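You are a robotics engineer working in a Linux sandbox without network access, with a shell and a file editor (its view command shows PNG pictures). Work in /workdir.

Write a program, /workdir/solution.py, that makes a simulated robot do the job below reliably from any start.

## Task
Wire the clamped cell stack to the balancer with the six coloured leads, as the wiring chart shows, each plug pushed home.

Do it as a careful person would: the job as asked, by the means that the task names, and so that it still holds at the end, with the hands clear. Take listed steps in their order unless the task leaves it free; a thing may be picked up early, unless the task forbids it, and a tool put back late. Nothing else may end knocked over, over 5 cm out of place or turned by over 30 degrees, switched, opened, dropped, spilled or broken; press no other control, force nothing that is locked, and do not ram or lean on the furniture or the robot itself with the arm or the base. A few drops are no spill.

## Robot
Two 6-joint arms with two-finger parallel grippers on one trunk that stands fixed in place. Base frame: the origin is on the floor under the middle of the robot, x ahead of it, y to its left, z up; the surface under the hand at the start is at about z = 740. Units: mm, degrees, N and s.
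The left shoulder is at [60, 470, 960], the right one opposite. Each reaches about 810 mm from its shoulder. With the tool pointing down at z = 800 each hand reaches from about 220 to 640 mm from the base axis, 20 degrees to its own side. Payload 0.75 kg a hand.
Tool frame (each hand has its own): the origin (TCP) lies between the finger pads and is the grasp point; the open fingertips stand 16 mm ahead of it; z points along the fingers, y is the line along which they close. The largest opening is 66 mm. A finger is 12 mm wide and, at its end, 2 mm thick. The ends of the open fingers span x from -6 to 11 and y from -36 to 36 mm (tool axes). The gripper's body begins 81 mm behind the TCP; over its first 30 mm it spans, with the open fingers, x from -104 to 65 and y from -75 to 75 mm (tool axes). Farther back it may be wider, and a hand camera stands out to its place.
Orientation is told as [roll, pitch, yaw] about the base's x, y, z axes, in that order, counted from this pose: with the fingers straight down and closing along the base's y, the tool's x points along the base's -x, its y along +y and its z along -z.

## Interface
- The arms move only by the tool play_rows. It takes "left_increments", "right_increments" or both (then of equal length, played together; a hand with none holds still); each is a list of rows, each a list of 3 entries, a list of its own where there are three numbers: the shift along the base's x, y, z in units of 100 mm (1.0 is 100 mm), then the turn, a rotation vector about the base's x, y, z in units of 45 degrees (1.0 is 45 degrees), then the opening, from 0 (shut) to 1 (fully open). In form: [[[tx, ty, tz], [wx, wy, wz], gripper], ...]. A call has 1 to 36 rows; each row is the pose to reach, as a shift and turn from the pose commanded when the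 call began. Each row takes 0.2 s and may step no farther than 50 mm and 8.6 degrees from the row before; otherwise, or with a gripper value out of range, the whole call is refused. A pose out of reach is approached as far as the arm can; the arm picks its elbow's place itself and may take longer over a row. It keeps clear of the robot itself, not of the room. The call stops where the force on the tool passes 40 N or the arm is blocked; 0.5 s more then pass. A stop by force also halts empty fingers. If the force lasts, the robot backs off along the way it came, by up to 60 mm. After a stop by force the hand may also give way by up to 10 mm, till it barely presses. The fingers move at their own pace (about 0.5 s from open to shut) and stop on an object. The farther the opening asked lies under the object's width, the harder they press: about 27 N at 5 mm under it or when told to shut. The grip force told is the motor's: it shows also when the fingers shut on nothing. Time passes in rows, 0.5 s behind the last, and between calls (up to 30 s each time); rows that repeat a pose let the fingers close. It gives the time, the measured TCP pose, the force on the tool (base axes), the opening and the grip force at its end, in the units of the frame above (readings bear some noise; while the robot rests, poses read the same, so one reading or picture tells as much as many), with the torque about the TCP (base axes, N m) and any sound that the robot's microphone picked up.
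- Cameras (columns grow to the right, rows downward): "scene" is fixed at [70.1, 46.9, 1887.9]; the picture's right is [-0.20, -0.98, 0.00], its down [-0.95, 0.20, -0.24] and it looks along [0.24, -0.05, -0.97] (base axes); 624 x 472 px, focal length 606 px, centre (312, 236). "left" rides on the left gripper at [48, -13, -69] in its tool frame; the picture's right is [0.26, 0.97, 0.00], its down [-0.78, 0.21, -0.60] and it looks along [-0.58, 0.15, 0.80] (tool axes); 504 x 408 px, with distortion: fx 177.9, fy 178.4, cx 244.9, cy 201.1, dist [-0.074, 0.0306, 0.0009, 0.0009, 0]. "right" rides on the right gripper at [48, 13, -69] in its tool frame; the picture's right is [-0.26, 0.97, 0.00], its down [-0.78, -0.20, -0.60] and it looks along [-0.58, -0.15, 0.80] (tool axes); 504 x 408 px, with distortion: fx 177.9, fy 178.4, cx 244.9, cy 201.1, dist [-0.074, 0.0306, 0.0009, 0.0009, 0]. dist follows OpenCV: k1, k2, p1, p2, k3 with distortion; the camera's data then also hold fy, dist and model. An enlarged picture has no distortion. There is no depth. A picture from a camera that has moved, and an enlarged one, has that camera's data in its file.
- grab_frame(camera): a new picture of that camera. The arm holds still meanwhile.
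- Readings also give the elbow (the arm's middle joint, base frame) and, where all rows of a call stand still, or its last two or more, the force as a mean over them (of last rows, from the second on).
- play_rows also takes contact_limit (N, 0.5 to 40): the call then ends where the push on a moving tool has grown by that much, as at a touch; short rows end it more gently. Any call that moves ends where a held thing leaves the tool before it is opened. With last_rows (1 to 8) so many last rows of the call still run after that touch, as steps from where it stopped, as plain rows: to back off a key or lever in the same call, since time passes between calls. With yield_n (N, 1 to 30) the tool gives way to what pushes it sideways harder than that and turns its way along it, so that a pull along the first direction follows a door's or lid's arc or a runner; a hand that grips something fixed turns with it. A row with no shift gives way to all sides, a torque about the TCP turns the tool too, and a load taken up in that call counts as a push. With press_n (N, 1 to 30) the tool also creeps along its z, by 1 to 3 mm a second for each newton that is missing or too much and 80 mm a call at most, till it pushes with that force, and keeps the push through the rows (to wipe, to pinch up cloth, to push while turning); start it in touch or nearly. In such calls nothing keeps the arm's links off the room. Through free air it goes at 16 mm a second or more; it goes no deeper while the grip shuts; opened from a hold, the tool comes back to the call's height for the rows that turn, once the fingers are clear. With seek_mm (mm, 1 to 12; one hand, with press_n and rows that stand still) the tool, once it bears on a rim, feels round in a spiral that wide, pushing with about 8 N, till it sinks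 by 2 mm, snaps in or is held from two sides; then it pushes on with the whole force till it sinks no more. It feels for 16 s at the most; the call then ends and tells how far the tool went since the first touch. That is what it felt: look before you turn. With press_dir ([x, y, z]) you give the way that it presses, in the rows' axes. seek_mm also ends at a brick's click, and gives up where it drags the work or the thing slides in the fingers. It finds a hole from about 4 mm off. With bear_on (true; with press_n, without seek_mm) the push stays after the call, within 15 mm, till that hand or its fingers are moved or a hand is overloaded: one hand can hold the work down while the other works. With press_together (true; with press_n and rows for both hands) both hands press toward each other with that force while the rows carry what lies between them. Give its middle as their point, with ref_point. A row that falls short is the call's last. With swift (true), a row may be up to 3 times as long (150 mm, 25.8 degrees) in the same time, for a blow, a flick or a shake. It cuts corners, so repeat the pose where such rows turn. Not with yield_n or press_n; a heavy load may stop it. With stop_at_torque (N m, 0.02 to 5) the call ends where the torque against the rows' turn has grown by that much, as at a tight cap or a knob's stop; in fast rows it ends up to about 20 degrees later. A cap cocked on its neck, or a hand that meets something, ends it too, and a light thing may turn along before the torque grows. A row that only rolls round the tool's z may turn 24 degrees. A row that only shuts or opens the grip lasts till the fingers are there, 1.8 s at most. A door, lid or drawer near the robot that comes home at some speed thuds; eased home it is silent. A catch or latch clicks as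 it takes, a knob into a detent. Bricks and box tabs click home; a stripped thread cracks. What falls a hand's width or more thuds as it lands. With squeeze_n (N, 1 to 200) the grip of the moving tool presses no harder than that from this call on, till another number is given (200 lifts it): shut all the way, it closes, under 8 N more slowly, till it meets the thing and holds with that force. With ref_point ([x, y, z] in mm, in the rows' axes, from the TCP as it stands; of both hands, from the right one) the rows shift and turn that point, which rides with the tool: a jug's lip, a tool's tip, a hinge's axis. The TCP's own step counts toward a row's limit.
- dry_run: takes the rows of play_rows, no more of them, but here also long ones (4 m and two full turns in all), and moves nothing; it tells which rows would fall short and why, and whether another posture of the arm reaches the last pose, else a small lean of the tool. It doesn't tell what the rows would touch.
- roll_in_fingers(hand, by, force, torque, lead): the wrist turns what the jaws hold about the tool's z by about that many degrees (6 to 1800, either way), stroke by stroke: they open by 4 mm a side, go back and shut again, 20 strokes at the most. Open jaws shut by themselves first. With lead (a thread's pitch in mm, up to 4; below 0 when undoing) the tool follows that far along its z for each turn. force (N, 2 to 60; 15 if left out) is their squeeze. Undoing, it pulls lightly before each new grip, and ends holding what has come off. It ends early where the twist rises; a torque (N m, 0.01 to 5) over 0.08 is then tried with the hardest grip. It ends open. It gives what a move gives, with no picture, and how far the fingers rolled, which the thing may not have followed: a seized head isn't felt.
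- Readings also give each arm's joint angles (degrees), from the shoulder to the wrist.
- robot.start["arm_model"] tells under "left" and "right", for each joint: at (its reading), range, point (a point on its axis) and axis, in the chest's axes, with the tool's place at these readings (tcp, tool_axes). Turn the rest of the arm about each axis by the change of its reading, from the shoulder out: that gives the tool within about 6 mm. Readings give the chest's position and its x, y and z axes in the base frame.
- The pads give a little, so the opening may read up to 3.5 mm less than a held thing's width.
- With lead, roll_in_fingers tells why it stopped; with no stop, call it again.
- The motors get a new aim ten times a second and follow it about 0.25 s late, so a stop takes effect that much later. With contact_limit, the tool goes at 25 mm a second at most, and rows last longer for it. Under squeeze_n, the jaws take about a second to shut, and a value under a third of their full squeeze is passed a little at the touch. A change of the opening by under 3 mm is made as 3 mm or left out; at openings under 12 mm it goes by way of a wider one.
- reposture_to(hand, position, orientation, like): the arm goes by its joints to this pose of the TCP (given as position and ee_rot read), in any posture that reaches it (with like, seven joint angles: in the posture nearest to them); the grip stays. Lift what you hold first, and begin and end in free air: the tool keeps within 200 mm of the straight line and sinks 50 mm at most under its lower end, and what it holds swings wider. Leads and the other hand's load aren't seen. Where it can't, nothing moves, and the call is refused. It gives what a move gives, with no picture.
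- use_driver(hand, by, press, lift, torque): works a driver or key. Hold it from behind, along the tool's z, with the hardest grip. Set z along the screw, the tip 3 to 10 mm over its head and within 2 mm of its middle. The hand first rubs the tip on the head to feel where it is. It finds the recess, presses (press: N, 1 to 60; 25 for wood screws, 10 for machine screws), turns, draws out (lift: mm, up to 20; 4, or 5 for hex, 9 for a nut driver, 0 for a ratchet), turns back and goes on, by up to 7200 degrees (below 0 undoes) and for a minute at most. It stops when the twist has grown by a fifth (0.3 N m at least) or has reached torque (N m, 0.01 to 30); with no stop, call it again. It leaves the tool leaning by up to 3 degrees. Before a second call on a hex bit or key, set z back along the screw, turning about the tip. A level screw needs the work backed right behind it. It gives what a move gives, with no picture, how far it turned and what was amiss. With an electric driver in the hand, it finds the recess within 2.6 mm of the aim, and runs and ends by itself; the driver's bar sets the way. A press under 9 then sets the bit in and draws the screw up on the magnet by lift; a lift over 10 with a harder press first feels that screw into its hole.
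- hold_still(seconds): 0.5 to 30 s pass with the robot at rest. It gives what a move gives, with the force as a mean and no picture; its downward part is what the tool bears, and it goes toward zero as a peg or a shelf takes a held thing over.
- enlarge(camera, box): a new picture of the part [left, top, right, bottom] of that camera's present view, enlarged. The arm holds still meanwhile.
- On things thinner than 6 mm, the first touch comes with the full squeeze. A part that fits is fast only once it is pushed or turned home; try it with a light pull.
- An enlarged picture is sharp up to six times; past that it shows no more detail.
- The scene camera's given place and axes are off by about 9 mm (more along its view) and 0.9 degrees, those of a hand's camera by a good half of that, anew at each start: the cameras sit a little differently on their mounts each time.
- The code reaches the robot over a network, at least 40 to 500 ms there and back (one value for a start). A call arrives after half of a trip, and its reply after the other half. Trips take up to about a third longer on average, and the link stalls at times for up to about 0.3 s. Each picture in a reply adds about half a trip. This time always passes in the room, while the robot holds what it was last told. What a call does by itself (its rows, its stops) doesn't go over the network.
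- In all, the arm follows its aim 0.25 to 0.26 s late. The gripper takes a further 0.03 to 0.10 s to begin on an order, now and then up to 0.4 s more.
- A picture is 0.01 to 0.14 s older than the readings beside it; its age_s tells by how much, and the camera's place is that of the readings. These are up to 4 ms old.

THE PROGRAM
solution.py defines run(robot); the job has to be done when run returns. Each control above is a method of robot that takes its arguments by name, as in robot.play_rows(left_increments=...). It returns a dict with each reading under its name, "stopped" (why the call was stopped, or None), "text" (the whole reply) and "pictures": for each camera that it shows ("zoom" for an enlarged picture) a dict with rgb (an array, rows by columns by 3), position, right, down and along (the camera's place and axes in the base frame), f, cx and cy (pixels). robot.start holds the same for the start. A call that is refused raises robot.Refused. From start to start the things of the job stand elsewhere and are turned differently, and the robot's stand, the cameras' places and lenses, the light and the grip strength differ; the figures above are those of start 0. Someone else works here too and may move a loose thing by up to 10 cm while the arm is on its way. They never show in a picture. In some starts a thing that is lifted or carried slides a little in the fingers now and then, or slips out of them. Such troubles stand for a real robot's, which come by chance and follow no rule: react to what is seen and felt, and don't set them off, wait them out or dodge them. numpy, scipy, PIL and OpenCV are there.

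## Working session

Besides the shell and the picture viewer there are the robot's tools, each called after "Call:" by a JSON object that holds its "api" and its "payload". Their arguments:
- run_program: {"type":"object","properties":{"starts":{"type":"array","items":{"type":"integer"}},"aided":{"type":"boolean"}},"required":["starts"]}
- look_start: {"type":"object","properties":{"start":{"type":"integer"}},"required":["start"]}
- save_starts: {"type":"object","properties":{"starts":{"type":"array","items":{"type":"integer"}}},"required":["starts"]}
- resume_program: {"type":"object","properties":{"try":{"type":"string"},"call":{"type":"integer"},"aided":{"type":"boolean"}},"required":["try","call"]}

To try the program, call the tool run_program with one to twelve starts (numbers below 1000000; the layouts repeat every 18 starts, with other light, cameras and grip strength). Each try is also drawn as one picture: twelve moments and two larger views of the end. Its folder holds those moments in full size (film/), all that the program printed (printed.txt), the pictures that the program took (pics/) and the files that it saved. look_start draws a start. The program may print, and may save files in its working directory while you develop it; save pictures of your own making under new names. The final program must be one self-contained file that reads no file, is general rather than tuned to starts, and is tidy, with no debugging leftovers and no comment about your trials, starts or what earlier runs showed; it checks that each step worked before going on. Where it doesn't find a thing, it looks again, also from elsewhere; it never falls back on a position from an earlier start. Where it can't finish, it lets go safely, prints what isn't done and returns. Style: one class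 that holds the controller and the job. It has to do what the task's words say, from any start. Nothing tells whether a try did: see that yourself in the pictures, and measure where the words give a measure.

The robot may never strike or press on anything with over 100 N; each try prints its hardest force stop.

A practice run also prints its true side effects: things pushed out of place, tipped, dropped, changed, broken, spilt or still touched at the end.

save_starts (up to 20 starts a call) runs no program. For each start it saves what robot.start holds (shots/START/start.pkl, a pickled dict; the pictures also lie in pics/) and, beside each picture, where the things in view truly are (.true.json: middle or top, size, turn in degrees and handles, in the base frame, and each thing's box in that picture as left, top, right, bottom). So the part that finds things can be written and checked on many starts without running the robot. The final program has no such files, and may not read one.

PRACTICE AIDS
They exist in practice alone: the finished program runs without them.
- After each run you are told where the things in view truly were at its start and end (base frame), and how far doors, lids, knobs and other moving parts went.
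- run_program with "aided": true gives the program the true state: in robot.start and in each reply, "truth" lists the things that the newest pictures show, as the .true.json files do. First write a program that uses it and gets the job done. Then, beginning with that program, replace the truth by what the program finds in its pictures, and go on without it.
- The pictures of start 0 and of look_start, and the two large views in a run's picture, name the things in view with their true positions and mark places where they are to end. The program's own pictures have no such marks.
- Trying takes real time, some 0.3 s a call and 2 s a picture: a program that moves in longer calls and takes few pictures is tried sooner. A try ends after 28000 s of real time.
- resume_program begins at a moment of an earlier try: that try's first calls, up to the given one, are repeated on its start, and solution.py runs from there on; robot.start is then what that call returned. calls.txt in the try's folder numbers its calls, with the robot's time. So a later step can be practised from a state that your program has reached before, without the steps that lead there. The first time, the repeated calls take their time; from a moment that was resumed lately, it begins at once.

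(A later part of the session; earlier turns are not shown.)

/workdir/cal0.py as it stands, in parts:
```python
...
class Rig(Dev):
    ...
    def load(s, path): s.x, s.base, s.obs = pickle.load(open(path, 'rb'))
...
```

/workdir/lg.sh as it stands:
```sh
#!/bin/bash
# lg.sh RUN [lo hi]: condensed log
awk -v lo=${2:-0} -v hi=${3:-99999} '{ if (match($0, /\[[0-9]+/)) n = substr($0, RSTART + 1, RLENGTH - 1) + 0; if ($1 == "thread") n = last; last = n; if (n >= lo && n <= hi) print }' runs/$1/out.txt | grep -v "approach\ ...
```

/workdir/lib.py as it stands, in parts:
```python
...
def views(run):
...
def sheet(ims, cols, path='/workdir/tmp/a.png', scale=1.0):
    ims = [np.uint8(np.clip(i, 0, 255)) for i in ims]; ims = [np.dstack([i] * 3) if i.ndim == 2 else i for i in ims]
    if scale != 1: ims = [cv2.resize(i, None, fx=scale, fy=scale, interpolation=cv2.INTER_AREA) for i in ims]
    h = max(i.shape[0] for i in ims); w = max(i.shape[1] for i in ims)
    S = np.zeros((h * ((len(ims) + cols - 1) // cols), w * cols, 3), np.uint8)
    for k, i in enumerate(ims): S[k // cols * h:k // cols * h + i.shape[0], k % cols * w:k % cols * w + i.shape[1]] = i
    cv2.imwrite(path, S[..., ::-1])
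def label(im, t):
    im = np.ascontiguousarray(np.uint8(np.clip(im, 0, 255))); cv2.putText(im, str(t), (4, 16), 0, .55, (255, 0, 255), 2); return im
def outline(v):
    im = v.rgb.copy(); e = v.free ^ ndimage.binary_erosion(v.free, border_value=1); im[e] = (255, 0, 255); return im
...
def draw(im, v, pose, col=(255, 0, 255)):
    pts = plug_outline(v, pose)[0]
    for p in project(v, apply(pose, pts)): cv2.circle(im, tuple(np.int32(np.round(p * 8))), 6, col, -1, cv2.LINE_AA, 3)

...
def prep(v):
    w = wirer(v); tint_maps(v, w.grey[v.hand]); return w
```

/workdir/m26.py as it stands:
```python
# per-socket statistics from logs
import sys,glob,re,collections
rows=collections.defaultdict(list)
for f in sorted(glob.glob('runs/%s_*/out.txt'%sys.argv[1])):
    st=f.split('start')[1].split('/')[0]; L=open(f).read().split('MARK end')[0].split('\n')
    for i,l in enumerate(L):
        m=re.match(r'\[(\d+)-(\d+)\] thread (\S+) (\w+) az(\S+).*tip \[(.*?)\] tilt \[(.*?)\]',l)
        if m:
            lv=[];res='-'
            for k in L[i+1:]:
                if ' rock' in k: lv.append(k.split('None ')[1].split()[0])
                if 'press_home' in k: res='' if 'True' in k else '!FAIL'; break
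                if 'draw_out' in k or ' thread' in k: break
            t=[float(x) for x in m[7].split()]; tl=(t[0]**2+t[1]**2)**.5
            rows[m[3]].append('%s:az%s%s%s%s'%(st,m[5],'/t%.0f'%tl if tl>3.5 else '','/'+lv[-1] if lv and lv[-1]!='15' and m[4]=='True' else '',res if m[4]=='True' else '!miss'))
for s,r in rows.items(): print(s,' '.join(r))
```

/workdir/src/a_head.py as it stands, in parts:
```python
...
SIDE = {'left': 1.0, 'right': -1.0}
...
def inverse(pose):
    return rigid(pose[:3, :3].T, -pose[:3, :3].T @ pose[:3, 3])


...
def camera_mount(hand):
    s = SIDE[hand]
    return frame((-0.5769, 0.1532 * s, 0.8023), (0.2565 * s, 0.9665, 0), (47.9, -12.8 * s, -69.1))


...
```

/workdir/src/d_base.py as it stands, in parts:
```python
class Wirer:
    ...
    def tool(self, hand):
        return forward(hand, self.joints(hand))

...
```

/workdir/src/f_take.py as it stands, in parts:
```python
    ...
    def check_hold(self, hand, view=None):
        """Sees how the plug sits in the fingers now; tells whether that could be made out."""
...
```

```bash
cd /workdir; cat src/g_*.py src/h_*.py
```

```text
    # ---- inserting ----

    def insertion(self, hand, socket, held, avoid=()):
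        """Cost and pose of the best way to stand a plug, held like that, in a socket."""
        foot, best, spheres = self.socket(socket), (np.inf, None), hand_spheres(hand, BODY_WIDTH + 8)
        others = [self.socket(name) for name in self.plugged]
        for azimuth in range(0, 360, 15):
            home = frame(-Z, heading(azimuth), foot + PLUG_FACE * Z)
            tool = home @ inverse(held)
            cost = self.reach_cost(hand, (tool, shift(HOVER * Z) @ tool), BODY_WIDTH + 8)
            if cost < best[0]:
                eye, centres = apply(tool, self.mount[hand][:3, 3]) + 28 * Z, apply(tool, spheres[:, :3])
                for other in others:
                    cost += 12 * (segment_distance(other + np.outer((10, 25, 40), Z), eye, foot).min() < 17)
                    cost += 0.25 * max(15 - (segment_distance(centres, other, other + 90 * Z) - spheres[:, 3]).min(), 0)
                cost += abs(backward(hand, tool)[3]) / 15 + sum(20 * (tried[:3, 0] @ home[:3, 0] > 0.9) for tried in avoid)
                if cost < best[0]:
                    best = cost, home
        return best

    def well_held(self, hand, slack=0):
        """Whether the plug sits in the fingers so that they can push it home."""
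        load = self.held[hand]
        grip = inverse(load.pose)
        corner = apply(grip, (-2, 0, 17.5))
        return (grip[2, 0] > 0 and grip[2, 2] > 0.6 - 0.08 * slack and corner[0] < slack - 2.7
                and abs(corner[2] + 3) < 8 + 2 * slack and abs(self.reading[hand + '_opening'] - BODY_WIDTH) < 2
                and self.insertion(hand, socket_of(load.colour, hand), load.pose)[1] is not None)

    def find_mouth(self, view, socket):
        """Where a view shows a socket's mouth, or None."""
        key, point = SOCKETS[socket]
        panel = self.panel[key]
        for reach in (4, 1.5):
            middle = fit_disc(view, panel, point, reach)
            if middle is None:
                return None
            panel = panel @ shift(middle - point)
        return locate_disc(view, apply(panel, point))

    def sight_socket(self, hand, socket, guess):
        """Looks at the held plug and the socket together; gives the socket's mouth, or the guess where it is hidden."""
        view = self.look(hand, (guess + 2 * apply(self.tool(hand) @ self.held[hand].pose, 10 * Z)) / 3, 2.7)
        self.check_hold(hand, view)
        mouth = self.find_mouth(view, socket)
        return guess if mouth is None else mouth

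    def tip(self, hand):
        return apply(self.tool(hand) @ self.held[hand].pose, PLUG_TIP * Z)

    def lower(self, hand, mouth, heights, tolerance):
        return self.approach(hand, apply(self.held[hand].pose, PLUG_TIP * Z), mouth, -Z, heights, tolerance)

    def come_over(self, hand, socket, pose):
        """Brings the held plug to a tool pose over its socket; tells whether it got there.

        A lead's second end comes down from outside its row of sockets, so that the slack falls clear of the other row.
        """
        if self.loose_count(self.held[hand].colour) < 2:
            for share in (3.6, 2.4, 1.2):
                aside = shift(share * SOCKETS[socket][1][0] * X + 90 * Z) @ pose
                if self.reach_cost(hand, [aside], BODY_WIDTH + 8) < np.inf:
                    if not (self.travel(hand, backward(hand, aside), TETHERED_SPEED)
                            and self.follow({hand: self.path_through(hand, [backward(hand, pose)])}, TETHERED_SPEED)):
                        return False
                    break
        return self.go(hand, pose, 4, TETHERED_SPEED) and self.holds(hand)

    def sweep(self, hand):
        """Circles the pin low over the socket, wider and wider, to push away cables that would get under the plug."""
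        radii = np.r_[np.linspace(4, 20, 17), np.full(9, 20), 14, 7, 0]
        self.play({hand: [(radius * heading(36 * k) - 3 * (radius > 7) * Z, np.zeros(3)) for k, radius in enumerate(radii)]})
        self.step(hand, 20 * Z)

    def thread(self, hand, socket, home, sweep):
        """Sets the held plug's pin into the socket's mouth; gives that mouth, or None if the pin did not go in.

        A push makes the soft arm slide away from its shoulder, so the pin lands a little short and circles there.
        """
        load = self.held[hand]
        if not self.come_over(hand, socket, shift(HOVER * Z) @ home @ inverse(load.pose)):
            return None
        mouth = self.sight_socket(hand, socket, self.socket(socket))
        short = heading(bearing(shoulder(hand) - mouth))
        self.settle(hand, frame(-Z, home[:3, 0], mouth + (PLUG_TIP + 32) * Z) @ inverse(load.pose), 1)
        if sweep:
            self.lower(hand, mouth, (22, 12, 6, 3), 1.5)
            self.sweep(hand)
        self.lower(hand, mouth + short, (22, 15, 10, 7), 1.5)
        mouth = self.sight_socket(hand, socket, mouth)
        if not (self.holds(hand) and self.well_held(hand, 1.5)):
            return None
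        self.lower(hand, mouth + 1.3 * short, (4, 2.5), 0.6)
        self.step(hand, -4 * Z, speed=2.5)
        middle = 1.5 * short
        for attempt in range(5):
            circle = [(middle + 3 * heading(angle), np.zeros(3)) for angle in range(0, 721, 45)]
            self.play({hand: circle + [(middle, np.zeros(3))]}, press_n=5, press_dir=[0, 0, -1])
            if not self.holds(hand):
                break
            if mouth[2] - self.tip(hand)[2] > 5:
                return mouth
            if attempt % 2:
                mouth = self.sight_socket(hand, socket, mouth)
            middle = np.clip(1.5 * (mouth - self.tip(hand)), -5, 5) * [1, 1, 0]
        return None

    def press(self, hand, force, rows):
        """Pushes straight down (or pulls up, with a force below 0), giving way sideways."""
        self.play({hand: [STILL] * rows}, press_n=abs(force), press_dir=[0, 0, -float(np.sign(force))], yield_n=1)

    def rock(self, hand, force, mouth, upright, sway=0):
        """Like press, while the plug rocks about the socket's mouth and the upright tool pose, so that it cannot bind.

        sway widens the rocking about the line along which the fingers close.
        """
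        pose = self.tool(hand)
        back = 1.3 * np.clip(turn_between(pose, upright), -5, 5) * [1, 1, 0]
        rounds = [2.5 * heading(45 * k) + sway * (heading(45 * k) @ pose[:3, 1]) * pose[:3, 1] for k in range(1, 17)]
        turns = [min(k / 3, 1) * (back + turn) for k, turn in enumerate(rounds, 1)] + [back] * 2
        self.play({hand: [(np.zeros(3), turn) for turn in turns]}, press_n=abs(force), yield_n=1,
                  press_dir=[0, 0, -float(np.sign(force))], ref_point=[float(v) for v in mouth - pose[:3, 3]])

    def press_home(self, hand, mouth, forces):
        """Pushes the threaded plug down, harder and harder, till it snaps in or the fingers slide along it."""
        self.press(hand, 12, 5)
        if self.holds(hand):
            tilt = np.degrees(np.cross((self.tool(hand) @ self.held[hand].pose)[:3, 2], -Z))
            upright = nudge(np.r_[tilt / 2, 0, 0, 0]) @ self.tool(hand)
            for count, force in enumerate(forces):
                if self.holds(hand) and not self.snapped and mouth[2] - self.tip(hand)[2] < PLUG_TIP - PLUG_FACE + 3:
                    self.rock(hand, force, mouth, upright, min(1.5 * count, 3))
        self.press(hand, 1, 8)

    def draw_out(self, hand, socket):
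        """Pulls the held plug up till it is clear of the socket; tells whether it is."""
        mouth, upright = self.socket(socket), self.tool(hand)
        for force in (10, 14, 18, 22):
            if self.holds(hand) and self.tip(hand)[2] < mouth[2] + 5:
                self.rock(hand, -force, mouth, upright)
        return self.holds(hand) and self.tip(hand)[2] > mouth[2] + 5

    def release(self, hand):
        """Lets go of a plug that stands in its socket and takes the hand out of the way."""
        self.let_go(hand, 22, 25)
        self.back_out(hand)
        self.park(hand)

    def connect(self, hand):
        """Brings the held plug home in its socket and lets it go; tells whether it stands there now."""
        colour = self.held[hand].colour
        socket = socket_of(colour, hand)
        tried = self.tried[socket]
        for attempt in range(2):
            if not (self.ready(hand, 1) if attempt else self.well_held(hand, 1)):
                break
            home = self.insertion(hand, socket, self.held[hand].pose, tried[-1:])[1]
            self.snapped = False
            mouth = self.thread(hand, socket, home, sweep=bool(tried))
            tried.append(home)
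            if mouth is not None:
                self.press_home(hand, mouth, (15, 18, 18, 21, 24)[:3 + (len(tried) - 1) // 2])
            if not self.snapped and (self.draw_out(hand, socket) or mouth is None):
                self.step(hand, HOVER * Z, speed=TETHERED_SPEED)
                continue
            self.plugged[socket] = SimpleNamespace(colour=colour, pose=home, pushed=False)
            self.release(hand)
            if self.snapped or not self.unplug(hand, socket):
                return True
        return False

    # ---- checking and mending ----

    def seat_gap(self, view, socket):
        """How far a view shows a plug above its seat, or None where it does not show it."""
        plug, mouth = self.plugged[socket], self.find_mouth(view, socket)
        if mouth is None:
            return None
        fits = [fit_plug(view, plug.colour, rigid(plug.pose[:3, :3], mouth + (PLUG_FACE + gap) * Z), (1, 1, 6, 0.2, 0.2, 3))
                for gap in (0, 5, 10)]
        fit = max(fits, key=lambda fit: fit.body * fit.match)
        gap = fit.pose[2, 3] - PLUG_FACE - mouth[2]
        return gap if fit.body > 0.38 and fit.match > 0.6 and -2.5 < gap < 14 else None

    def inspect(self, hand):
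        """Looks at this hand's panel from several sides; gives the gap under each plug, or None if it was not seen."""
        gaps = {socket_of(colour, hand): [] for colour in WIRING if socket_of(colour, hand) in self.plugged}
        target = self.panel['stack' if hand == 'left' else 'balancer'][:3, 3] + PLUG_FACE * Z
        self.park(OTHER[hand])
        for azimuth in (115, 150, 200, 70, 240):
            view = self.look_from_above(hand, target, 310, 4.5, heading(azimuth * SIDE[hand]))
            for socket, seen in gaps.items():
                gap = view and self.seat_gap(view, socket)
                if gap is not None:
                    seen.append(gap)
        return {socket: np.median(seen) if seen else None for socket, seen in gaps.items()}

    def regrip(self, hand, socket, gap=0):
        """Takes hold again of a plug in its socket, or feels that the socket is empty; tells whether the hand has it."""
        plug = self.plugged[socket]
        pose = shift(gap * Z) @ plug.pose
        if not self.holds(OTHER[hand]):
            self.park(OTHER[hand])
        for opening, spare in ((22, 0), (28, 5)):
            self.opening[hand], self.felt_nothing = opening, False
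            if self.go(hand, pose @ AIR_GRIP @ shift(-HOVER * Z)) and self.grasp(hand, plug.colour, pose, AIR_GRIP, spare):
                return True
            self.back_out(hand)
        if self.felt_nothing:
            del self.plugged[socket]
        return False

    def unplug(self, hand, socket):
        """Takes a plug out of its socket again, so that it can be put in anew; tells whether the socket is empty."""
        if self.regrip(hand, socket):
            if self.draw_out(hand, socket):
                del self.plugged[socket]
                self.step(hand, HOVER * Z, speed=TETHERED_SPEED)
            else:
                self.release(hand)
        return socket not in self.plugged

    def mend(self, hand):
        """Inspects this hand's panel; tells whether all was well.

        A plug that stands out or cannot be seen gets another push. One that still stands out is put in anew.
        """
        well = True
        for socket, gap in self.inspect(hand).items():
            plug = self.plugged.get(socket)
            if plug and not plug.pushed and (gap is None or gap > 1):
                if self.regrip(hand, socket, gap or 0):
                    self.snapped, plug.pushed = False, True
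                    self.press_home(hand, self.socket(socket), (15, 18))
                    self.release(hand)
                well = False
            elif plug and gap is not None and gap > 1.6:
                self.unplug(hand, socket)
                self.wire(plug.colour)
                well = False
        self.park(hand)
        return well

    # ---- the job ----

    def refind(self, colour, last):
        """Looks for the loose plugs of a lead: where one was last, then all over the table."""
        side = 1 if last[1] > self.panel['stack'][1, 3] else -1
        return self.search([colour], [(last, np.zeros(3))] + self.survey_places(side) + self.survey_places(-side))

    def fetch(self, colour):
        """Takes the lead up by one of its plugs; tells whether a hand has it."""
        ways, last = self.ways(colour), self.panel['stack'][:3, 3]
        for _ in range(8):
            if not self.lying[colour]:
                self.refind(colour, last)
            plan = self.plan(self.lying[colour], ways)
            if plan is None:
                return False
            last = plan.plug.pose[:3, 3]
            plan = self.aim(plan, ways)
            if plan and self.pick(plan) and self.hoist(plan.hand, apply(plan.plug.pose, -100 * Z)):
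                return True
        return False

    def stand_by(self):
        """Brings both held plugs high up on their own sides, so that the cable hangs clear of the panels."""
        goals = {hand: self.level_posture(hand, self.panel['stack'][:3, 3] + (-60, 175 * SIDE[hand] - 105, 210))[1]
                 for hand in SIDE}
        self.follow({hand: self.path_through(hand, [q]) for hand, q in goals.items() if q is not None}, TETHERED_SPEED)
        return self.holds('left') and self.holds('right')

    def change_over(self, hand):
        """The other hand takes over holding the lead up, while this one lowers its plug and lets it hang."""
        other = OTHER[hand]
        if self.holds(hand) and self.holds(other) and self.stand_by():
            end, postures = self.meeting_point(other)
            low = self.level_posture(hand, end + 20 * Z + 40 * unit((shoulder(hand) - end) * [1, 1, 0]))[1]
            paths = {other: self.hoist_path(other, postures), hand: self.path_through(hand, [] if low is None else [low])}
            if self.follow(paths, TETHERED_SPEED) or self.holds(other):
                self.let_go(hand, 45)

    def ready(self, hand, slack=0.5):
        return self.check_hold(hand) and self.well_held(hand, slack)

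    def wire(self, colour):
        """Takes the next step for a lead, again and again, till both its ends are in."""
        for _ in range(20):
            holders = [hand for hand in SIDE if self.holds(hand)]
            done = [hand for hand in SIDE if socket_of(colour, hand) in self.plugged]
            if len(done) == 2:
                break
            if done:
                hand, other = OTHER[done[0]], done[0]
                if not (self.holds(hand) and self.connect(hand)):
                    if not self.unplug(other, socket_of(colour, other)):
                        break
                    self.change_over(hand)
            elif not holders:
                if not self.fetch(colour):
                    break
            elif len(holders) == 1:
                self.offer(holders[0])
                if not self.catch(OTHER[holders[0]]) and self.holds(holders[0]):
                    self.lay_down(holders[0])
            elif self.stand_by():
                unfit = [hand for hand in SIDE if not self.ready(hand)]
                if unfit:
                    self.change_over(unfit[0])
                elif not self.connect('left'):
                    self.change_over('left')
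        self.empty_hands()

    def empty_hands(self):
        """Lays down what the hands still hold and takes them out of the way."""
        if self.holds('left') and self.holds('right'):
            self.change_over('right')
        for hand in SIDE:
            if self.holds(hand):
                self.lay_down(hand)
        for hand in SIDE:
            self.park(hand)

    def work(self):
        """Wires all leads and checks their seats, in as many rounds as it takes; tells whether all is well."""
        self.calibrate()
        self.search(WIRING, self.survey_places(1)[:2] + self.survey_places(-1)[:3])
        for _ in range(6):
            for colour in WIRING:
                self.wire(colour)
            if all([self.mend(hand) for hand in SIDE]) and len(self.plugged) == len(SOCKETS):
                return True
        return False

    def run(self):
        try:
            if self.work():
                print('All six leads are wired as the chart shows and were seen to sit home.')
                return
        except (RuntimeError, self.robot.Refused) as error:
            print('Stopped:', error)
            self.empty_hands()
        print('Not done:', ', '.join(name for name in SOCKETS if name not in self.plugged) or 'a plug may not be home')
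```

```bash
cd /workdir; cat src/dev.py src/x10.py; python3 m26.py 039 2>&1 | tail -40
```

```text
# ======== development hooks (not part of the final program) ========
import pickle, time, os, traceback
np.set_printoptions(precision=2, suppress=True, linewidth=220)
OUT = open('out.txt', 'w'); LOG = []; CALLS = [0]
def P(*a): print(*a, file=OUT, flush=True)
STATE = ('opening', 'offsets', 'mount', 'panel', 'table', 'lying', 'plugged', 'held')
class Spy:
    def __init__(s, robot): s._r = robot; s.start = robot.start; s.Refused = robot.Refused; s.truth = robot.start.get('truth'); s.n = 0
    def __getattr__(s, k):
        f = getattr(s._r, k)
        def g(**kw):
            r = f(**kw); s.n += 1; s.truth = r.get('truth') or s.truth; s.last = r
            with open('calls.pkl', 'ab') as fh: pickle.dump((s.n, k, kw, {a: b for a, b in r.items() if a not in ('pictures',)}), fh)
            if r.get('stopped'): P('   [%d] STOP' % s.n, r['stopped'][:110])
            for l in r.get('text', '').split('\n'):
                if 'heard' in l: P('   [%d]' % s.n, l)
            if (r.get('stopped') or 'pop' in r.get('text', '')) and getattr(Spy, 'w', None) and Spy.shots < 14 and len(Spy.w.panel) == 2:
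                Spy.shots += 1; overview(Spy.w, 'stop')
            return r
        return g
Spy.shots = 0
_look = Wirer.look
def look(self, hand, target, zoom):
    import sys
    v = _look(self, hand, target, zoom)
    d = {k: x for k, x in vars(v).items() if k not in ('tint', 'light', 'smooth')}; d['image'] = v.image.astype(np.uint8); d['free'] = np.packbits(v.free); d['n'] = self.robot.n
    d['tag'] = sys._getframe(1).f_code.co_name + '<' + sys._getframe(2).f_code.co_name; d['truth'] = self.robot.truth; d['target'] = np.array(target)
    d['state'] = pickle.dumps({k: v for k, v in vars(self).items() if k not in ('robot', 'reading', 'lens')}); d['tools'] = {h: self.tool(h) for h in SIDE}
    d['open'] = self.reading[hand + '_opening']
    with open('views.pkl', 'ab') as f: pickle.dump(d, f)
    v.n = self.robot.n
    return v
Wirer.look = look
def mark(w, name):
    P('MARK', name, 'call', w.robot.n, 't', w.reading['time_s'])
    pickle.dump({k: v for k, v in vars(w).items() if k not in ('robot', 'reading')}, open('state_%d.pkl' % w.robot.n, 'wb'))
def resume(robot, path):
    spy = Spy(robot); w = Wirer.__new__(Wirer); w.robot = spy
    vars(w).update(pickle.load(open('/workdir/runs/' + path, 'rb')))
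    spy.n = int(path.split('state_')[1][:-4])
    w.reading = spy.hold_still(seconds=0.5)
    return w
def resume_view(robot, run, n):
    import glob
    spy = Spy(robot); w = Wirer.__new__(Wirer); w.robot = spy
    vars(w).update(pickle.load(open(sorted(glob.glob('/workdir/runs/%s/state_*.pkl' % run))[0], 'rb')))
    with open('/workdir/runs/%s/views.pkl' % run, 'rb') as f:
        while True:
            d = pickle.load(f)
            if d['n'] >= n: break
    vars(w).update(pickle.loads(d['state'])); spy.n = n
    vars(w).setdefault('tried', {s: [] for s in SOCKETS})
    w.reading = spy.hold_still(seconds=0.5)
    return w
def say(w, h, tag=''):
    T = w.tool(h); r = w.reading
    P('  [%d]' % w.robot.n, tag, 't', r['time_s'], T[:3, 3], 'F', r[h + '_force'], 'op', r[h + '_opening'], r[h + '_gripper_force'], 'q', w.joints(h).round(0))
def trace(name, fmt=None):
    f = getattr(Wirer, name)
    def g(self, *a, **k):
        n0 = self.robot.n; t0 = time.process_time(); r = f(self, *a, **k)
        try: txt = fmt(self, a, r) if fmt else ''
        except Exception as e: txt = 'fmt ' + repr(e)
        P('[%d-%d] %s%s -> %s %s' % (n0, self.robot.n, name, [x for x in a if isinstance(x, str)], r if isinstance(r, (bool, str, np.bool_, type(None))) else '*', txt))
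        return r
    setattr(Wirer, name, g)
def lean_of(G): return np.degrees(np.arctan2(G[2, 2], -G[0, 2]))
def showplan(w, p): return p and 'c%.0f %s op%d lean%.0f st%.0f at %s az%.0f lit%d' % (p.cost, p.hand, p.opening, lean_of(p.grip), apply(p.grip, (-2, 0, 17.5))[2], (p.plug.pose[:3, 3] - w.panel['stack'][:3, 3]).round(0), bearing(p.plug.pose[:3, 2]), len(p.plug.litter))
def showhold(w, h):
    L = w.held[h]
    if not L: return 'empty'
    G = inverse(L.pose); return 'lean%.1f corner%s yaw%.1f roll%.1f op%.1f' % (lean_of(G), apply(G, (-2, 0, 17.5)).round(1), np.degrees(L.pose[1, 2]), np.degrees(L.pose[1, 0]), w.reading[h + '_opening'])
trace('aim', lambda w, a, r: showplan(w, r))
trace('close_on', lambda w, a, r: 'op %.1f miss %s' % (w.reading[a[0] + '_opening'], (inverse(a[1]) @ w.tool(a[0]))[:3, 3].round(1)))
trace('approach', lambda w, a, r: 'err %s' % (apply(w.tool(a[0]), a[1]) - a[2]).round(1))
trace('check_hold', lambda w, a, r: showhold(w, a[0]))
trace('sight_socket', lambda w, a, r: '%s %s tip-m %s' % ('HIDDEN' if r is a[2] else '', (r - w.socket(a[1])).round(1), (w.tip(a[0]) - r).round(1)))
_thread = Wirer.thread
def thread(w, h, s, home, sweep):
    n0 = w.robot.n; r = _thread(w, h, s, home, sweep)
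    if w.holds(h): P('[%d-%d] thread' % (n0, w.robot.n), s, r is not None, 'az%.0f q%s tip %s tilt %s' % (bearing(home[:3, 0]), w.joints(h).round(0), (w.tip(h) - w.socket(s)).round(1), np.degrees((w.tool(h) @ w.held[h].pose)[:2, 2]).round(1)), showhold(w, h)[:32])
    return r
Wirer.thread = thread
trace('press_home', lambda w, a, r: '%s z %.1f' % (w.snapped, (w.tip(a[0]) - a[1])[2])); trace('sweep'); trace('face_cable')
trace('rock', lambda w, a, r: '%s z %.1f' % (a[1], (w.tip(a[0]) - a[2])[2]))
trace('back_out', lambda w, a, r: 'z %.0f tool_z %s' % (w.tool(a[0])[2, 3] - w.table, w.tool(a[0])[:3, 2]))
trace('inspect', lambda w, a, r: str({k: v and round(float(v), 1) for k, v in r.items()}))
trace('regrip'); trace('mend')
trace('meeting_point', lambda w, a, r: str((r[0] - w.panel['stack'][:3, 3]).round(0)))
for n in ('hoist', 'catch', 'wire', 'fetch', 'connect', 'change_over', 'unplug', 'lay_down', 'draw_out', 'offer', 'refind'): trace(n)
_flp = find_hanging_plug
def find_hanging_plug(view, colour, guess, size):
    r = _flp(view, colour, guess, size)
    P('    [%d] hanging%d' % (view.n, size), None if r is None else '%s tilt %.0f' % ((r[:3, 3] - guess[:3, 3]).round(0), np.degrees(np.arccos(-r[2, 2]))))
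    return r
def overview(w, tag):
    v = w.robot.enlarge(camera='scene', box=box_of(w))['pictures']['zoom']['rgb']
    cv2.imwrite('ov_%04d_%s.png' % (w.robot.n, tag), v[..., ::-1])
def box_of(w):
    p = w.scene
    c = apply(inverse(frame(p['along'], p['right'], p['position'])), w.panel['stack'][:3, 3] + (0, -100, -20))
    u = np.array([p['cx'], p['cy']]) + p['f'] * c[:2] / c[2]; h = np.array([150, 113.])
    return [float(x) for x in np.r_[u - h, u + h]]

def report(w, tag):
    overview(w, tag); out = []
    plugs = [t for t in w.robot.truth or [] if 'plug' in t['name']]
    for c, ends in WIRING.items():
        for s in ends:
            d = [np.array(t['centre']) - w.socket(s) - 15 * Z for t in plugs if c in t['name']]
            d = min(d, key=np.linalg.norm) if d else None
            out.append('%s:%s' % (s, '?' if d is None else '%.0f' % d[2] if np.hypot(*d[:2]) < 12 else '-'))
    P('TRUE', tag, 'call', w.robot.n, 't', w.reading['time_s'], ' '.join(out)); return ' '.join(out)
def run(robot):
    try: main(robot)
    except Exception as e:
        P(traceback.format_exc()); print('CRASH', repr(e)[:150])
_wire = Wirer.wire
def wire(w, c):
    n = w.robot.n; _wire(w, c)
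    if w.robot.n > n: overview(w, c); P('DONE', c, w.robot.n, 't', w.reading['time_s'], [s for s in WIRING[c] if s in w.plugged])
Wirer.wire = wire
def main(robot):
    w = Spy.w = Wirer(Spy(robot)); w.scene = robot.start['pictures']['scene']
    w.run(); overview(w, 'end')
B3 100:az135 101:az90 102:az75 103:az165/18 104:az105 105:az135/18 106:az120 107:az135/18 108:az60/t12/18!FAIL 108:az105/t12!miss 108:az60/t12!miss 108:az105/t4/18!FAIL 108:az60/t28!miss 108:az60/t15!miss 108:az105/t25!miss 108:az60/t16!miss 108:az60/t32!miss 108:az105/t4/24!FAIL 108:az60!miss 108:az105/t4/18!FAIL 108:az180/t7/24!FAIL 108:az-165/t20!miss 108:az180/18 109:az105 110:az105!miss 110:az150!miss 110:az90/t29!miss 110:az135/t6!miss 110:az105/t16!miss 110:az150/t9!miss 110:az105/t20!miss 110:az150/t18!miss 110:az105/t32!miss 110:az150/t15!miss 110:az120/18!FAIL 110:az150/t13!miss 110:az90/t31!miss 110:az120/t38!miss 110:az90!miss 110:az120/t10!miss 110:az90!FAIL 111:az-165
4 100:az-60 101:az-45 102:az-60/t4 103:az-60 104:az-45 105:az-30 106:az-30 107:az-45 108:az180 109:az-60 111:az-60
B0 100:az165 101:az-150 102:az45 103:az-165 104:az-165 105:az75 106:az75 107:az-165 108:az-135 109:az-165 110:az-165!miss 110:az60/t5!miss 110:az-165/t7!miss 110:az75!miss 110:az-165/t9!miss 110:az75/t13!miss 110:az60/t27!miss 110:az-165/t12!miss 110:az135/t12!miss 110:az-165/t7!miss 110:az75!miss 110:az-165!miss 110:az60/t8!FAIL 110:az-165/t9!miss 110:az75!miss 110:az-165/t17!miss 110:az60/t34!miss 110:az60/t29!miss 110:az-165/t12!miss 110:az135/t13!miss 110:az-165/t22!miss 110:az60/t4!miss 110:az60/t7!miss 110:az-165!miss 110:az60/t4!FAIL 110:az-165/t7!miss 110:az75/t5!miss 110:az-165/t9!miss 110:az75!miss 110:az-165/t8!miss 110:az75!miss 111:az-135/t4
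1 100:az-75 101:az-60 102:az-75 103:az-75/18 104:az-60 105:az-45 106:az-60 107:az-60 108:az-45/t5 109:az-75 111:az-75
B1 100:az105 101:az75 102:az60 103:az90 104:az90 105:az90 106:az90 107:az90 108:az60!miss 108:az30/t5 109:az90 110:az180!miss 110:az75!miss 110:az180/t30!miss 110:az75!miss 110:az-165/t12!miss 110:az90/t34!miss 111:az60
2 100:az-75 101:az-60 102:az-75 103:az-75 104:az-60 105:az-45 106:az-45 107:az-60 108:az-45 109:az-75 111:az-60
B4 100:az150 101:az180 102:az-165 103:az165 104:az165/18!FAIL 104:az105/t8!miss 104:az165 105:az150/t5/18!FAIL 105:az120/18!FAIL 105:az150/t23!miss 105:az105!FAIL 105:az150/t6/18!FAIL 105:az105/t21/24!FAIL 105:az150/t22!miss 105:az120/t18!miss 105:az165 107:az165 108:az180!miss 108:az-150 109:az165 110:az90!miss 110:az165/t13!miss 110:az90/t35!miss 110:az165!miss 110:az90/t30!miss 110:az165/t14!miss 110:az90!miss 110:az165/t20!miss 110:az90/t36!miss 110:az165!miss 110:az90/t14 111:az-165
5 100:az-75 101:az-75 102:az-75 103:az-75 104:az-75 105:az-75 107:az-75/t4 108:az150 109:az-75/t4 110:az-30 111:az-75
B2 100:az165/t5/18 101:az-165 102:az-165 103:az180/18!FAIL 103:az150/18 104:az180 105:az165 106:az165 107:az165 108:az-165!miss 108:az165/t28!miss 108:az-165/t22!miss 108:az165/t7 109:az180 110:az165!miss 110:az75!miss 110:az180!miss 110:az75/t8!miss 110:az180/t24!miss 110:az120!miss 110:az75/t8!miss 110:az165!miss 110:az75/t27!miss 110:az180/t8!miss 110:az135/t10!miss 110:az180/t14!miss 110:az75!miss 110:az165!miss 110:az75/t22!miss 110:az180!miss 110:az75/t4!miss 110:az180/t4!miss 110:az75/t10!miss 110:az180/t11!miss 110:az120/t20!miss 110:az165/t15!miss 110:az120/t10!miss 110:az75!miss 110:az180/t12!miss 110:az75!miss 110:az180/t7!miss 110:az75/t6!miss 110:az165!miss 110:az75/t31!miss 110:az180/t17!miss 111:az-165/18
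3 100:az-75 101:az-60 102:az-60 103:az-75 104:az-45 105:az-45 106:az-45 107:az-45 108:az-45 109:az-75 111:az-60
T 100:az90/18 101:az105/t5!miss 101:az180!miss 101:az90/t12!miss 101:az-165 102:az90 103:az90 104:az75/18!FAIL 104:az105/t5!miss 104:az75!miss 104:az180/t5 105:az90 106:az105/t22!miss 106:az180/t23!miss 106:az90/18 107:az75/18 108:az90!miss 108:az180!miss 108:az90!FAIL 108:az180/t20!miss 108:az105!miss 108:az75!miss 108:az105/24!FAIL 108:az75/t8!miss 108:az180/t11/18!FAIL 108:az75/t17!miss 108:az180/t34!miss 108:az90/t6!miss 108:az180/t31!miss 108:az105!FAIL 108:az180/t11!miss 108:az105/t26!miss 108:az-165/t12!miss 108:az45/t4 110:az90!miss 110:az150!miss 110:az90/t25!miss 110:az120/t4!miss 110:az90!miss 110:az165/t6!miss 110:az90/t15!miss 110:az150!miss 110:az90/t18!miss 110:az150!miss 110:az90/t22!miss 110:az150!miss 110:az90!miss 110:az150/t16!miss 110:az120!miss 110:az90/t21!miss 110:az150/t8!miss 110:az90/t9!miss 110:az165/t27!miss 110:az90/t33!miss 110:az150!miss 110:az90/t25!miss 110:az150/t5!miss 111:az90
6 100:az-75 101:az-75 102:az-75 103:az-75 104:az-75/t6 105:az-75 106:az-90 107:az-75 108:az-90 111:az-75
```

```bash
cd /workdir; W=200 ./lg.sh 039_start110 0 330 | head -120
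```

```text
[70-73] aim[] -> * c49 right op28 lean0 st-3 at [  55. -368. -118.] az-180 lit89
[73-81] close_on['right'] -> True op 12.0 miss [-0.1  0.6  2.7]
[83-84] hoist['right'] -> True 
[70-84] fetch['blue'] -> True 
    [92] hanging110 [20.  6. -9.] tilt 2
    [94] hanging50 [-2. -1.  1.] tilt 1
[94-103] close_on['left'] -> True op 12.0 miss [-0.1 -0.9  2.2]
[104-105] face_cable['left'] -> None 
[85-105] catch['left'] -> True 
[110-116] change_over['right'] -> None 
    [125] hanging110 [ 11. -11.  -5.] tilt 24
    [127] hanging50 [ 2. -1.  2.] tilt 24
[127-135] close_on['right'] -> True op 11.9 miss [-1.3  1.2  1.6]
[136-137] face_cable['right'] -> None 
[118-137] catch['right'] -> True 
[141-164] thread B3 False az105 q[ 46.  44.  69.  51.  29. -65.] tip [ 0.3 -0.5 -0.5] tilt [-0.2 -2.1] lean39.7 corner[-16.6   0.7   1.
[164-165] rock['left'] -> None -10 z 47.7
[164-165] draw_out['left', 'B3'] -> True 
[175-177] sweep['left'] -> None 
[167-204] thread B3 False az150 q[ 59.  44.  66. -47.  32.  61.] tip [ 0.6  0.6 -0.4] tilt [-0.4  1.4] lean38.5 corner[-17.2   0.9   3.
[204-205] rock['left'] -> None -10 z 49.9
[204-205] draw_out['left', 'B3'] -> True 
[141-206] connect['left'] -> False 
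[206-212] change_over['left'] -> None 
    [221] hanging110 [22. 22. -8.] tilt 8
    [223] hanging50 [-11.  -3.   6.] tilt 10
    [225] hanging50 [-1.  1.  1.] tilt 11
[225-233] close_on['left'] -> False op 44.6 miss [  0.4   0.4 -49.7]
    [234] hanging50 [ 2. -1.  0.] tilt 10
    [236] hanging50 [-1. -1.  1.] tilt 11
[236-244] close_on['left'] -> False op 44.9 miss [ -1.2  -1.  -50.6]
    [245] hanging50 [ 1. -0.  1.] tilt 11
    [248] hanging50 [ 1. -0. -1.] tilt 11
[248-256] close_on['left'] -> False op 44.8 miss [  1.3   0.6 -49.6]
    [257] hanging50 [ 2. -1.  1.] tilt 11
    [259] hanging50 [-1. -1.  1.] tilt 11
    [266] hanging110 [13. 17. -6.] tilt 11
    [268] hanging50 [1. 1. 1.] tilt 11
[268-274] close_on['left'] -> True op 12.1 miss [-2.  -0.5  0.6]
[275-276] face_cable['left'] -> None 
[214-276] catch['left'] -> True 
[290-292] sweep['left'] -> None 
[281-298] thread B3 False az90 q[ 42.  47.  60.  54.  45. -75.] tip [-0.6 20.5 12.1] tilt [-1.8 29.2] lean6.6 corner[-12.3   1.2 -10.7
[298-298] draw_out['left', 'B3'] -> True 
[281-300] connect['left'] -> False 
[300-307] change_over['left'] -> None 
    [316] hanging110 [ 11.  15. -11.] tilt 5
    [319] hanging50 [-4. -1.  3.] tilt 5
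[319-325] close_on['left'] -> True op 12.0 miss [2.1 0.1 2.2]
[326-327] face_cable['left'] -> None 
[309-327] catch['left'] -> True 
[70-938] wire['blue'] -> None 
DONE blue 939 t 1589.1 []
```

```bash
cd /workdir; cat lib.py m25.py m29.py; ls runs/039_start110 | head -30; cat runs/039_start110/printed.txt | tail -5
```

```text
import pickle, sys, glob
src = ''.join(open(f).read() for f in sorted(glob.glob('/workdir/src/[a-h]_*.py')))
exec(src)
np.set_printoptions(precision=2, suppress=True, linewidth=220)
def views(run):
    out = []
    with open('/workdir/runs/%s/views.pkl' % run, 'rb') as f:
        while True:
            try: d = pickle.load(f)
            except EOFError: break
            v = SimpleNamespace(**d); v.rgb = v.image; v.image = np.float32(v.image)
            v.free = np.unpackbits(v.free)[:v.image.shape[0] * v.image.shape[1]].reshape(v.image.shape[:2]) > 0
            out.append(v)
    return out
def wirer(v):
    w = Wirer.__new__(Wirer); vars(w).update(pickle.loads(v.state)); return w
def sheet(ims, cols, path='/workdir/tmp/a.png', scale=1.0):
    ims = [np.uint8(np.clip(i, 0, 255)) for i in ims]; ims = [np.dstack([i] * 3) if i.ndim == 2 else i for i in ims]
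    if scale != 1: ims = [cv2.resize(i, None, fx=scale, fy=scale, interpolation=cv2.INTER_AREA) for i in ims]
    h = max(i.shape[0] for i in ims); w = max(i.shape[1] for i in ims)
    S = np.zeros((h * ((len(ims) + cols - 1) // cols), w * cols, 3), np.uint8)
    for k, i in enumerate(ims): S[k // cols * h:k // cols * h + i.shape[0], k % cols * w:k % cols * w + i.shape[1]] = i
    cv2.imwrite(path, S[..., ::-1])
def label(im, t):
    im = np.ascontiguousarray(np.uint8(np.clip(im, 0, 255))); cv2.putText(im, str(t), (4, 16), 0, .55, (255, 0, 255), 2); return im
def outline(v):
    im = v.rgb.copy(); e = v.free ^ ndimage.binary_erosion(v.free, border_value=1); im[e] = (255, 0, 255); return im
def greys(V, w):
    G = {}
    for h in SIDE:
        R = []
        for v in V:
            if v.hand == h and 'calibrate' in v.tag and np.linalg.norm(v.target - w.panel['stack'][:3, 3]) < 40:
                w.place_camera(v); gx, gy = np.mgrid[-40:40:4, -60:60:4]; px = project(v, apply(w.panel['stack'], np.stack([gx, gy, 0 * gx], -1)))
                R.append(np.median(sample(v.image, px)[visible(v, px)], 0))
        G[h] = np.median(R, 0)
    return G
def draw(im, v, pose, col=(255, 0, 255)):
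    pts = plug_outline(v, pose)[0]
    for p in project(v, apply(pose, pts)): cv2.circle(im, tuple(np.int32(np.round(p * 8))), 6, col, -1, cv2.LINE_AA, 3)

def calls(run):
    out = {}
    with open('/workdir/runs/%s/calls.pkl' % run, 'rb') as f:
        while True:
            try: n, k, kw, r = pickle.load(f)
            except EOFError: break
            out[n] = (k, kw, r)
    return out
def prep(v):
    w = wirer(v); tint_maps(v, w.grey[v.hand]); return w
# m25.py RUN items...: ov pictures (oN) and views (N)
from lib import *
ims=[]; cache={}
for a in sys.argv[1:]:
    if 'start' in a: run=a; V=views(run); continue
    if a[0]=='o':
        f=[f for f in sorted(glob.glob('runs/%s/ov_*'%run)) if int(f.split('ov_')[1][:4])>=int(a[1:])][0]
        ims.append(label(cv2.resize(cv2.imread(f)[...,::-1],(504,408),interpolation=cv2.INTER_AREA),run[4:]+' '+f.split('/')[-1]))
    else:
        v=[v for v in V if v.n>=int(a)][0]; ims.append(label(v.rgb.copy(),'%s %d %s'%(run[4:],v.n,v.tag.split('<')[0])))
sheet(ims,min(len(ims),4 if len(ims)!=6 else 3),scale=.85)
# jumps of the hold between successive check_holds with no contact in between
import sys,glob,re
for f in sorted(glob.glob('runs/%s_*/out.txt'%sys.argv[1])):
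    last={}; out=[]
    for l in open(f):
        m=re.match(r"\[(\d+)-\d+\] check_hold\['(\w+)'\] -> (\w+) lean(\S+) corner\[(.*?)\]",l)
        if m:
            v=[float(m[4])]+[float(x) for x in m[5].split()]
            if m[3]=='False': out.append('%s%s:F'%(m[1],m[2][0])); continue
            if m[2] in last and (abs(v[0]-last[m[2]][0])>4 or max(abs(v[1]-last[m[2]][1]),abs(v[3]-last[m[2]][3]))>2): out.append('%s%s:%.0f,%.0f,%.0f'%(m[1],m[2][0],v[0]-last[m[2]][0],v[1]-last[m[2]][1],v[3]-last[m[2]][3]))
            last[m[2]]=v
        m=re.match(r"\[\d+-\d+\] (close_on|rock)\['(\w+)'",l)
        if m: last.pop(m[2],None)
    print(f.split('/')[1],' '.join(out))
calls.pkl
calls.txt
film
film.png
out.txt
ov_0939_blue.png
ov_1307_stop.png
ov_1694_stop.png
ov_1702_black.png
ov_1835_stop.png
ov_1876_stop.png
ov_1901_stop.png
ov_1943_stop.png
ov_2266_yellow.png
ov_2829_red.png
ov_3609_stop.png
ov_3617_green.png
ov_3627_stop.png
ov_4481_white.png
ov_4805_stop.png
ov_4887_blue.png
ov_4926_stop.png
ov_4945_stop.png
ov_4948_stop.png
ov_4950_stop.png
ov_4953_stop.png
ov_5528_black.png
ov_5614_yellow.png
ov_6436_green.png
ov_7073_white.png
```

```bash
cd /workdir; sed -n 1,75p runs/039_start110/out.txt | cut -c1-190; cat > m33.py <<'EOF'
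from lib import *
import sys
for run in sorted(glob.glob('runs/%s_*'%sys.argv[1])):
    with open(run+'/views.pkl','rb') as f:
        while True:
            d=pickle.load(f)
            if 'calib' not in d['tag'] and 'find_panels' not in d['tag']: break
    s=pickle.loads(d['state'])
    out=run[5:]
    for h in SIDE:
        m=inverse(camera_mount(h))@s['mount'][h]
        out+=' | %s off%s m%s'%(h[0],s['offsets'][h].round(1),np.r_[Rotation.from_matrix(m[:3,:3]).as_rotvec(degrees=True),m[:3,3]].round(1))
    print(out,'n',d['n'],'tab %.1f'%s['table'])
EOF
python3 m33.py 039
```

```text
[70-73] aim[] -> * c49 right op28 lean0 st-3 at [  55. -368. -118.] az-180 lit89
[74-80] approach['right'] -> True err [-0.2  0.6 -2.6]
[73-81] close_on['right'] -> True op 12.0 miss [-0.1  0.6  2.7]
[82-83] check_hold['right'] -> True lean3.0 corner[-6.   0.  -1.8] yaw-1.5 roll-0.9 op12.0
[83-84] hoist['right'] -> True 
[70-84] fetch['blue'] -> True 
[84-84] meeting_point['right'] -> * [-95. -40. 158.]
[84-85] offer['right'] -> None 
    [92] hanging110 [20.  6. -9.] tilt 2
    [94] hanging50 [-2. -1.  1.] tilt 1
[95-102] approach['left'] -> True err [ 0.9  0.3 -1.5]
[94-103] close_on['left'] -> True op 12.0 miss [-0.1 -0.9  2.2]
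[103-104] check_hold['left'] -> True lean40.3 corner[-16.3   1.    2.2] yaw-0.7 roll0.8 op12.0
[104-105] face_cable['left'] -> None 
[85-105] catch['left'] -> True 
[108-109] check_hold['left'] -> True lean41.0 corner[-16.5   1.1   2.3] yaw-0.4 roll0.8 op11.9
[109-110] check_hold['right'] -> True lean-2.3 corner[-7.2 -0.2 -3. ] yaw-0.3 roll-0.4 op11.9
[111-111] meeting_point['left'] -> * [-95.  60. 128.]
[110-116] change_over['right'] -> None 
[117-117] meeting_point['left'] -> * [-95.  60. 128.]
[116-118] offer['left'] -> None 
    [125] hanging110 [ 11. -11.  -5.] tilt 24
    [127] hanging50 [ 2. -1.  2.] tilt 24
[128-134] approach['right'] -> True err [1.4 0.9 0. ]
[127-135] close_on['right'] -> True op 11.9 miss [-1.3  1.2  1.6]
[135-136] check_hold['right'] -> True lean41.9 corner[-9.5 -0.1 -0.7] yaw-0.0 roll0.1 op11.9
[136-137] face_cable['right'] -> None 
[118-137] catch['right'] -> True 
[139-140] check_hold['left'] -> True lean41.1 corner[-16.4   0.9   2.3] yaw0.3 roll0.1 op11.9
[140-141] check_hold['right'] -> True lean42.3 corner[-9.6 -0.1 -0.7] yaw0.1 roll0.4 op11.9
[145-145] check_hold['left'] -> True lean39.6 corner[-13.8   1.1   1. ] yaw0.4 roll1.7 op11.9
[144-145] sight_socket['left', 'B3'] -> *  [ 0.5 -0.  -1. ] tip-m [-0.7 -2.1 41.7]
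[146-151] approach['left'] -> True err [1.  0.3 4.6]
[152-152] check_hold['left'] -> True lean40.9 corner[-16.2   1.    2.1] yaw0.1 roll0.6 op11.9
[151-152] sight_socket['left', 'B3'] -> *  [ 0.4 -0.2 -0.7] tip-m [-0.4  2.7  5. ]
[152-156] approach['left'] -> True err [0.1 0.4 0.9]
[160-160] check_hold['left'] -> True lean39.9 corner[-16.6   0.9   1.9] yaw-0.1 roll-0.1 op11.9
[159-160] sight_socket['left', 'B3'] -> *  [ 0.6 -0.2 -0.9] tip-m [-0.6  0.6  0.7]
[163-163] check_hold['left'] -> True lean39.7 corner[-16.6   0.7   1.9] yaw-0.2 roll-0.7 op11.9
[162-163] sight_socket['left', 'B3'] -> *  [ 0.6 -0.2 -0.6] tip-m [-0.3 -0.3  0.2]
[141-164] thread B3 False az105 q[ 46.  44.  69.  51.  29. -65.] tip [ 0.3 -0.5 -0.5] tilt [-0.2 -2.1] lean39.7 corner[-16.6   0.7   1.
[164-165] rock['left'] -> None -10 z 47.7
[164-165] draw_out['left', 'B3'] -> True 
[166-167] check_hold['left'] -> True lean41.4 corner[-16.2   0.6   2.4] yaw-0.0 roll-0.9 op11.9
[170-170] check_hold['left'] -> True lean41.0 corner[-16.5   0.8   2.1] yaw-0.1 roll-0.3 op11.9
[169-170] sight_socket['left', 'B3'] -> *  [-0.6  0.3 -3. ] tip-m [-0.7 -0.1 46.9]
[171-175] approach['left'] -> True err [-0.3  0.5  3.2]
[175-177] sweep['left'] -> None 
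[177-187] approach['left'] -> True err [ 0.2 -0.6  6.6]
[188-188] check_hold['left'] -> True lean39.9 corner[-16.7   0.9   3.4] yaw-0.3 roll0.4 op11.9
[187-188] sight_socket['left', 'B3'] -> *  [ 0.3  0.6 -1.3] tip-m [-2.1  0.2  6.6]
[188-196] approach['left'] -> True err [ 1.  -0.7  1.3]
[200-200] check_hold['left'] -> True lean38.8 corner[-17.2   0.9   3.2] yaw-0.4 roll0.2 op11.9
[199-200] sight_socket['left', 'B3'] -> *  [ 0.6  0.3 -1.1] tip-m [-0.3  1.3  0.7]
[203-203] check_hold['left'] -> True lean38.5 corner[-17.2   0.9   3.1] yaw-0.3 roll0.1 op11.9
[202-203] sight_socket['left', 'B3'] -> *  [ 0.5  0.3 -0.9] tip-m [0.5 0.4 0.5]
[167-204] thread B3 False az150 q[ 59.  44.  66. -47.  32.  61.] tip [ 0.6  0.6 -0.4] tilt [-0.4  1.4] lean38.5 corner[-17.2   0.9   3.
[204-205] rock['left'] -> None -10 z 49.9
[204-205] draw_out['left', 'B3'] -> True 
[141-206] connect['left'] -> False 
[207-207] meeting_point['right'] -> * [ -95. -140.  158.]
[206-212] change_over['left'] -> None 
[213-213] meeting_point['right'] -> * [-95. -40. 128.]
[212-214] offer['right'] -> None 
    [221] hanging110 [22. 22. -8.] tilt 8
    [223] hanging50 [-11.  -3.   6.] tilt 10
    [225] hanging50 [-1.  1.  1.] tilt 11
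[226-230] approach['left'] -> True err [ 0.2 -0.5  0.5]
[225-233] close_on['left'] -> False op 44.6 miss [  0.4   0.4 -49.7]
    [234] hanging50 [ 2. -1.  0.] tilt 10
    [236] hanging50 [-1. -1.  1.] tilt 11
[237-241] approach['left'] -> True err [-0.   0.4  0.1]
[236-244] close_on['left'] -> False op 44.9 miss [ -1.2  -1.  -50.6]
    [245] hanging50 [ 1. -0.  1.] tilt 11
    [248] hanging50 [ 1. -0. -1.] tilt 11
039_start100 | l off[-0.2 -0.1  0.1  0.1  0.2  0.3] m[ 0.2 -0.  -0.   1.8  2.2 -9.6] | r off[-0.9 -0.1 -0.1  3.3  0.1  2.3] m[-0.2  0.   0.1 -3.1 -2.9  5.4] n 67 tab 740.5
039_start101 | l off[-0.7 -0.3  0.5  0.4  0.9  1.3] m[-0.1  0.1  0.1 -1.3 -5.7 -0.5] | r off[ 0.5  0.  -0.  -0.2 -0.7 -5.2] m[ 0.2  0.  -0.  -4.1 -3.7 11.7] n 65 tab 740.0
039_start102 | l off[-0.8 -0.2 -0.2  1.9  0.1 -2. ] m[-0.1  0.1  0.1 -1.   0.6 -9. ] | r off[ 0.8  0.3 -0.4 -2.  -0.6 -1.9] m[-0.  -0.2 -0.1  0.8  5.1 -1.1] n 65 tab 740.8
039_start103 | l off[-0.3  0.  -0.2  1.3  1.2 -2.4] m[-0.2  0.  -0.   3.8  0.1 -4.5] | r off[ 0.2  0.1  0.3 -1.2  1.6 -1.5] m[-0.1 -0.  -0.  -1.5  0.2  2.8] n 65 tab 740.3
039_start104 | l off[ 1.6  0.4 -0.2 -3.4 -3.2 -3.1] m[ 0.5 -0.1  0.  -5.2 -3.3  0.2] | r off[ 0.3  0.2 -0.3 -1.7 -0.   3. ] m[  0.2  -0.3  -0.2  -0.2  -4.3 -10.4] n 65 tab 741.1
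039_start105 | l off[-0.  -0.1 -0.2  1.3 -0.6  3.3] m[ 0.1 -0.1 -0.1  5.9  5.9 -1.4] | r off[ 0.5  0.2 -0.2 -2.2  1.4  0.4] m[ 0.  -0.1 -0.  -6.2  1.6 -2.7] n 65 tab 740.2
039_start106 | l off[ 0.1  0.1  0.2 -1.1  0.7  1.4] m[ 0.2  0.1 -0.   5.4 -0.8 -4.2] | r off[ 0.6  0.5 -0.7 -0.8  0.5 -2.1] m[ 0.   0.1  0.  -3.6  0.7 -4.9] n 65 tab 739.3
039_start107 | l off[-2.  -0.6  0.3  5.9 -1.5 -1.2] m[ 0.5  0.1  0.1 -0.1  1.1 -8.7] | r off[-1.3 -0.1 -0.2  2.6 -0.2  0.7] m[-0.4  0.1  0.1 -0.1  0.7 -8. ] n 65 tab 742.7
039_start108 | l off[-0.7 -0.3 -0.   1.   0.  -4.6] m[  0.1   0.2   0.2  -0.8   3.1 -15.7] | r off[-0.  -0.2  0.3  1.3 -2.3 -3.4] m[ 0.5 -0.3 -0.3  1.  -2.6 -2.9] n 66 tab 740.6
039_start109 | l off[-0.9 -0.6  0.1  3.3  1.5  4. ] m[ 0.1 -0.2 -0.2 -1.3  1.7 -2. ] | r off[-0.6 -0.  -0.   0.8  2.9  2.5] m[-0.4 -0.2 -0.2  2.   3.3  3.7] n 65 tab 742.3
039_start110 | l off[ 0.4  0.1 -0.2 -2.4  0.8  1.7] m[ -0.3   0.6   0.4   0.5  -1.5 -18.5] | r off[ 2.2  0.5 -0.4 -4.3 -1.7 -5.3] m[-0.  -0.1 -0.1  1.3 -4.3 -6. ] n 65 tab 739.9
039_start111 | l off[ 0.8  0.2 -0.2 -2.5  0.2 -1.4] m[ -0.    0.2   0.2   2.2   1.2 -11.1] | r off[-0.  -0.1 -0.2  0.3  0.3  0. ] m[ 0.3  0.5  0.4 -0.2 -0.1 -5.1] n 65 tab 740.4
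```

```bash
cd /workdir; cat > m34.py <<'EOF'
# m34.py RUN n n n ...: views with finger mask + held plug fit
from lib import *
def some(run, ns):
    out=[]; ns=sorted(ns)
    with open('/workdir/runs/%s/views.pkl' % run, 'rb') as f:
        while ns:
            try: d = pickle.load(f)
            except EOFError: break
            if d['n']>=ns[0]:
                ns.pop(0); v = SimpleNamespace(**d); v.rgb = v.image; v.image = np.float32(v.image)
                v.free = np.unpackbits(v.free)[:v.image.shape[0] * v.image.shape[1]].reshape(v.image.shape[:2]) > 0
                out.append(v)
    return out
if __name__=='__main__':
    ims=[]; jobs=[]
    for a in sys.argv[1:]:
        if 'start' in a: jobs.append((a,[]))
        else: jobs[-1][1].append(int(a))
    for run,ns in jobs:
        for v in some(run,ns):
            w=prep(v); im=outline(v)
            if w.held[v.hand]:
                w.reading={v.hand+'_opening':12}
                w.check_hold(v.hand,v); draw(im,v,v.tool@w.held[v.hand].pose,(0,255,255))
            ims.append(label(im,'%s %d %s'%(run[9:],v.n,v.tag.split('<')[0])))
    sheet(ims,min(len(ims),3))
EOF
python3 m34.py 039_start110 104 152 160 039_start102 104 039_start110 136 163
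```

```text
(no output)
```

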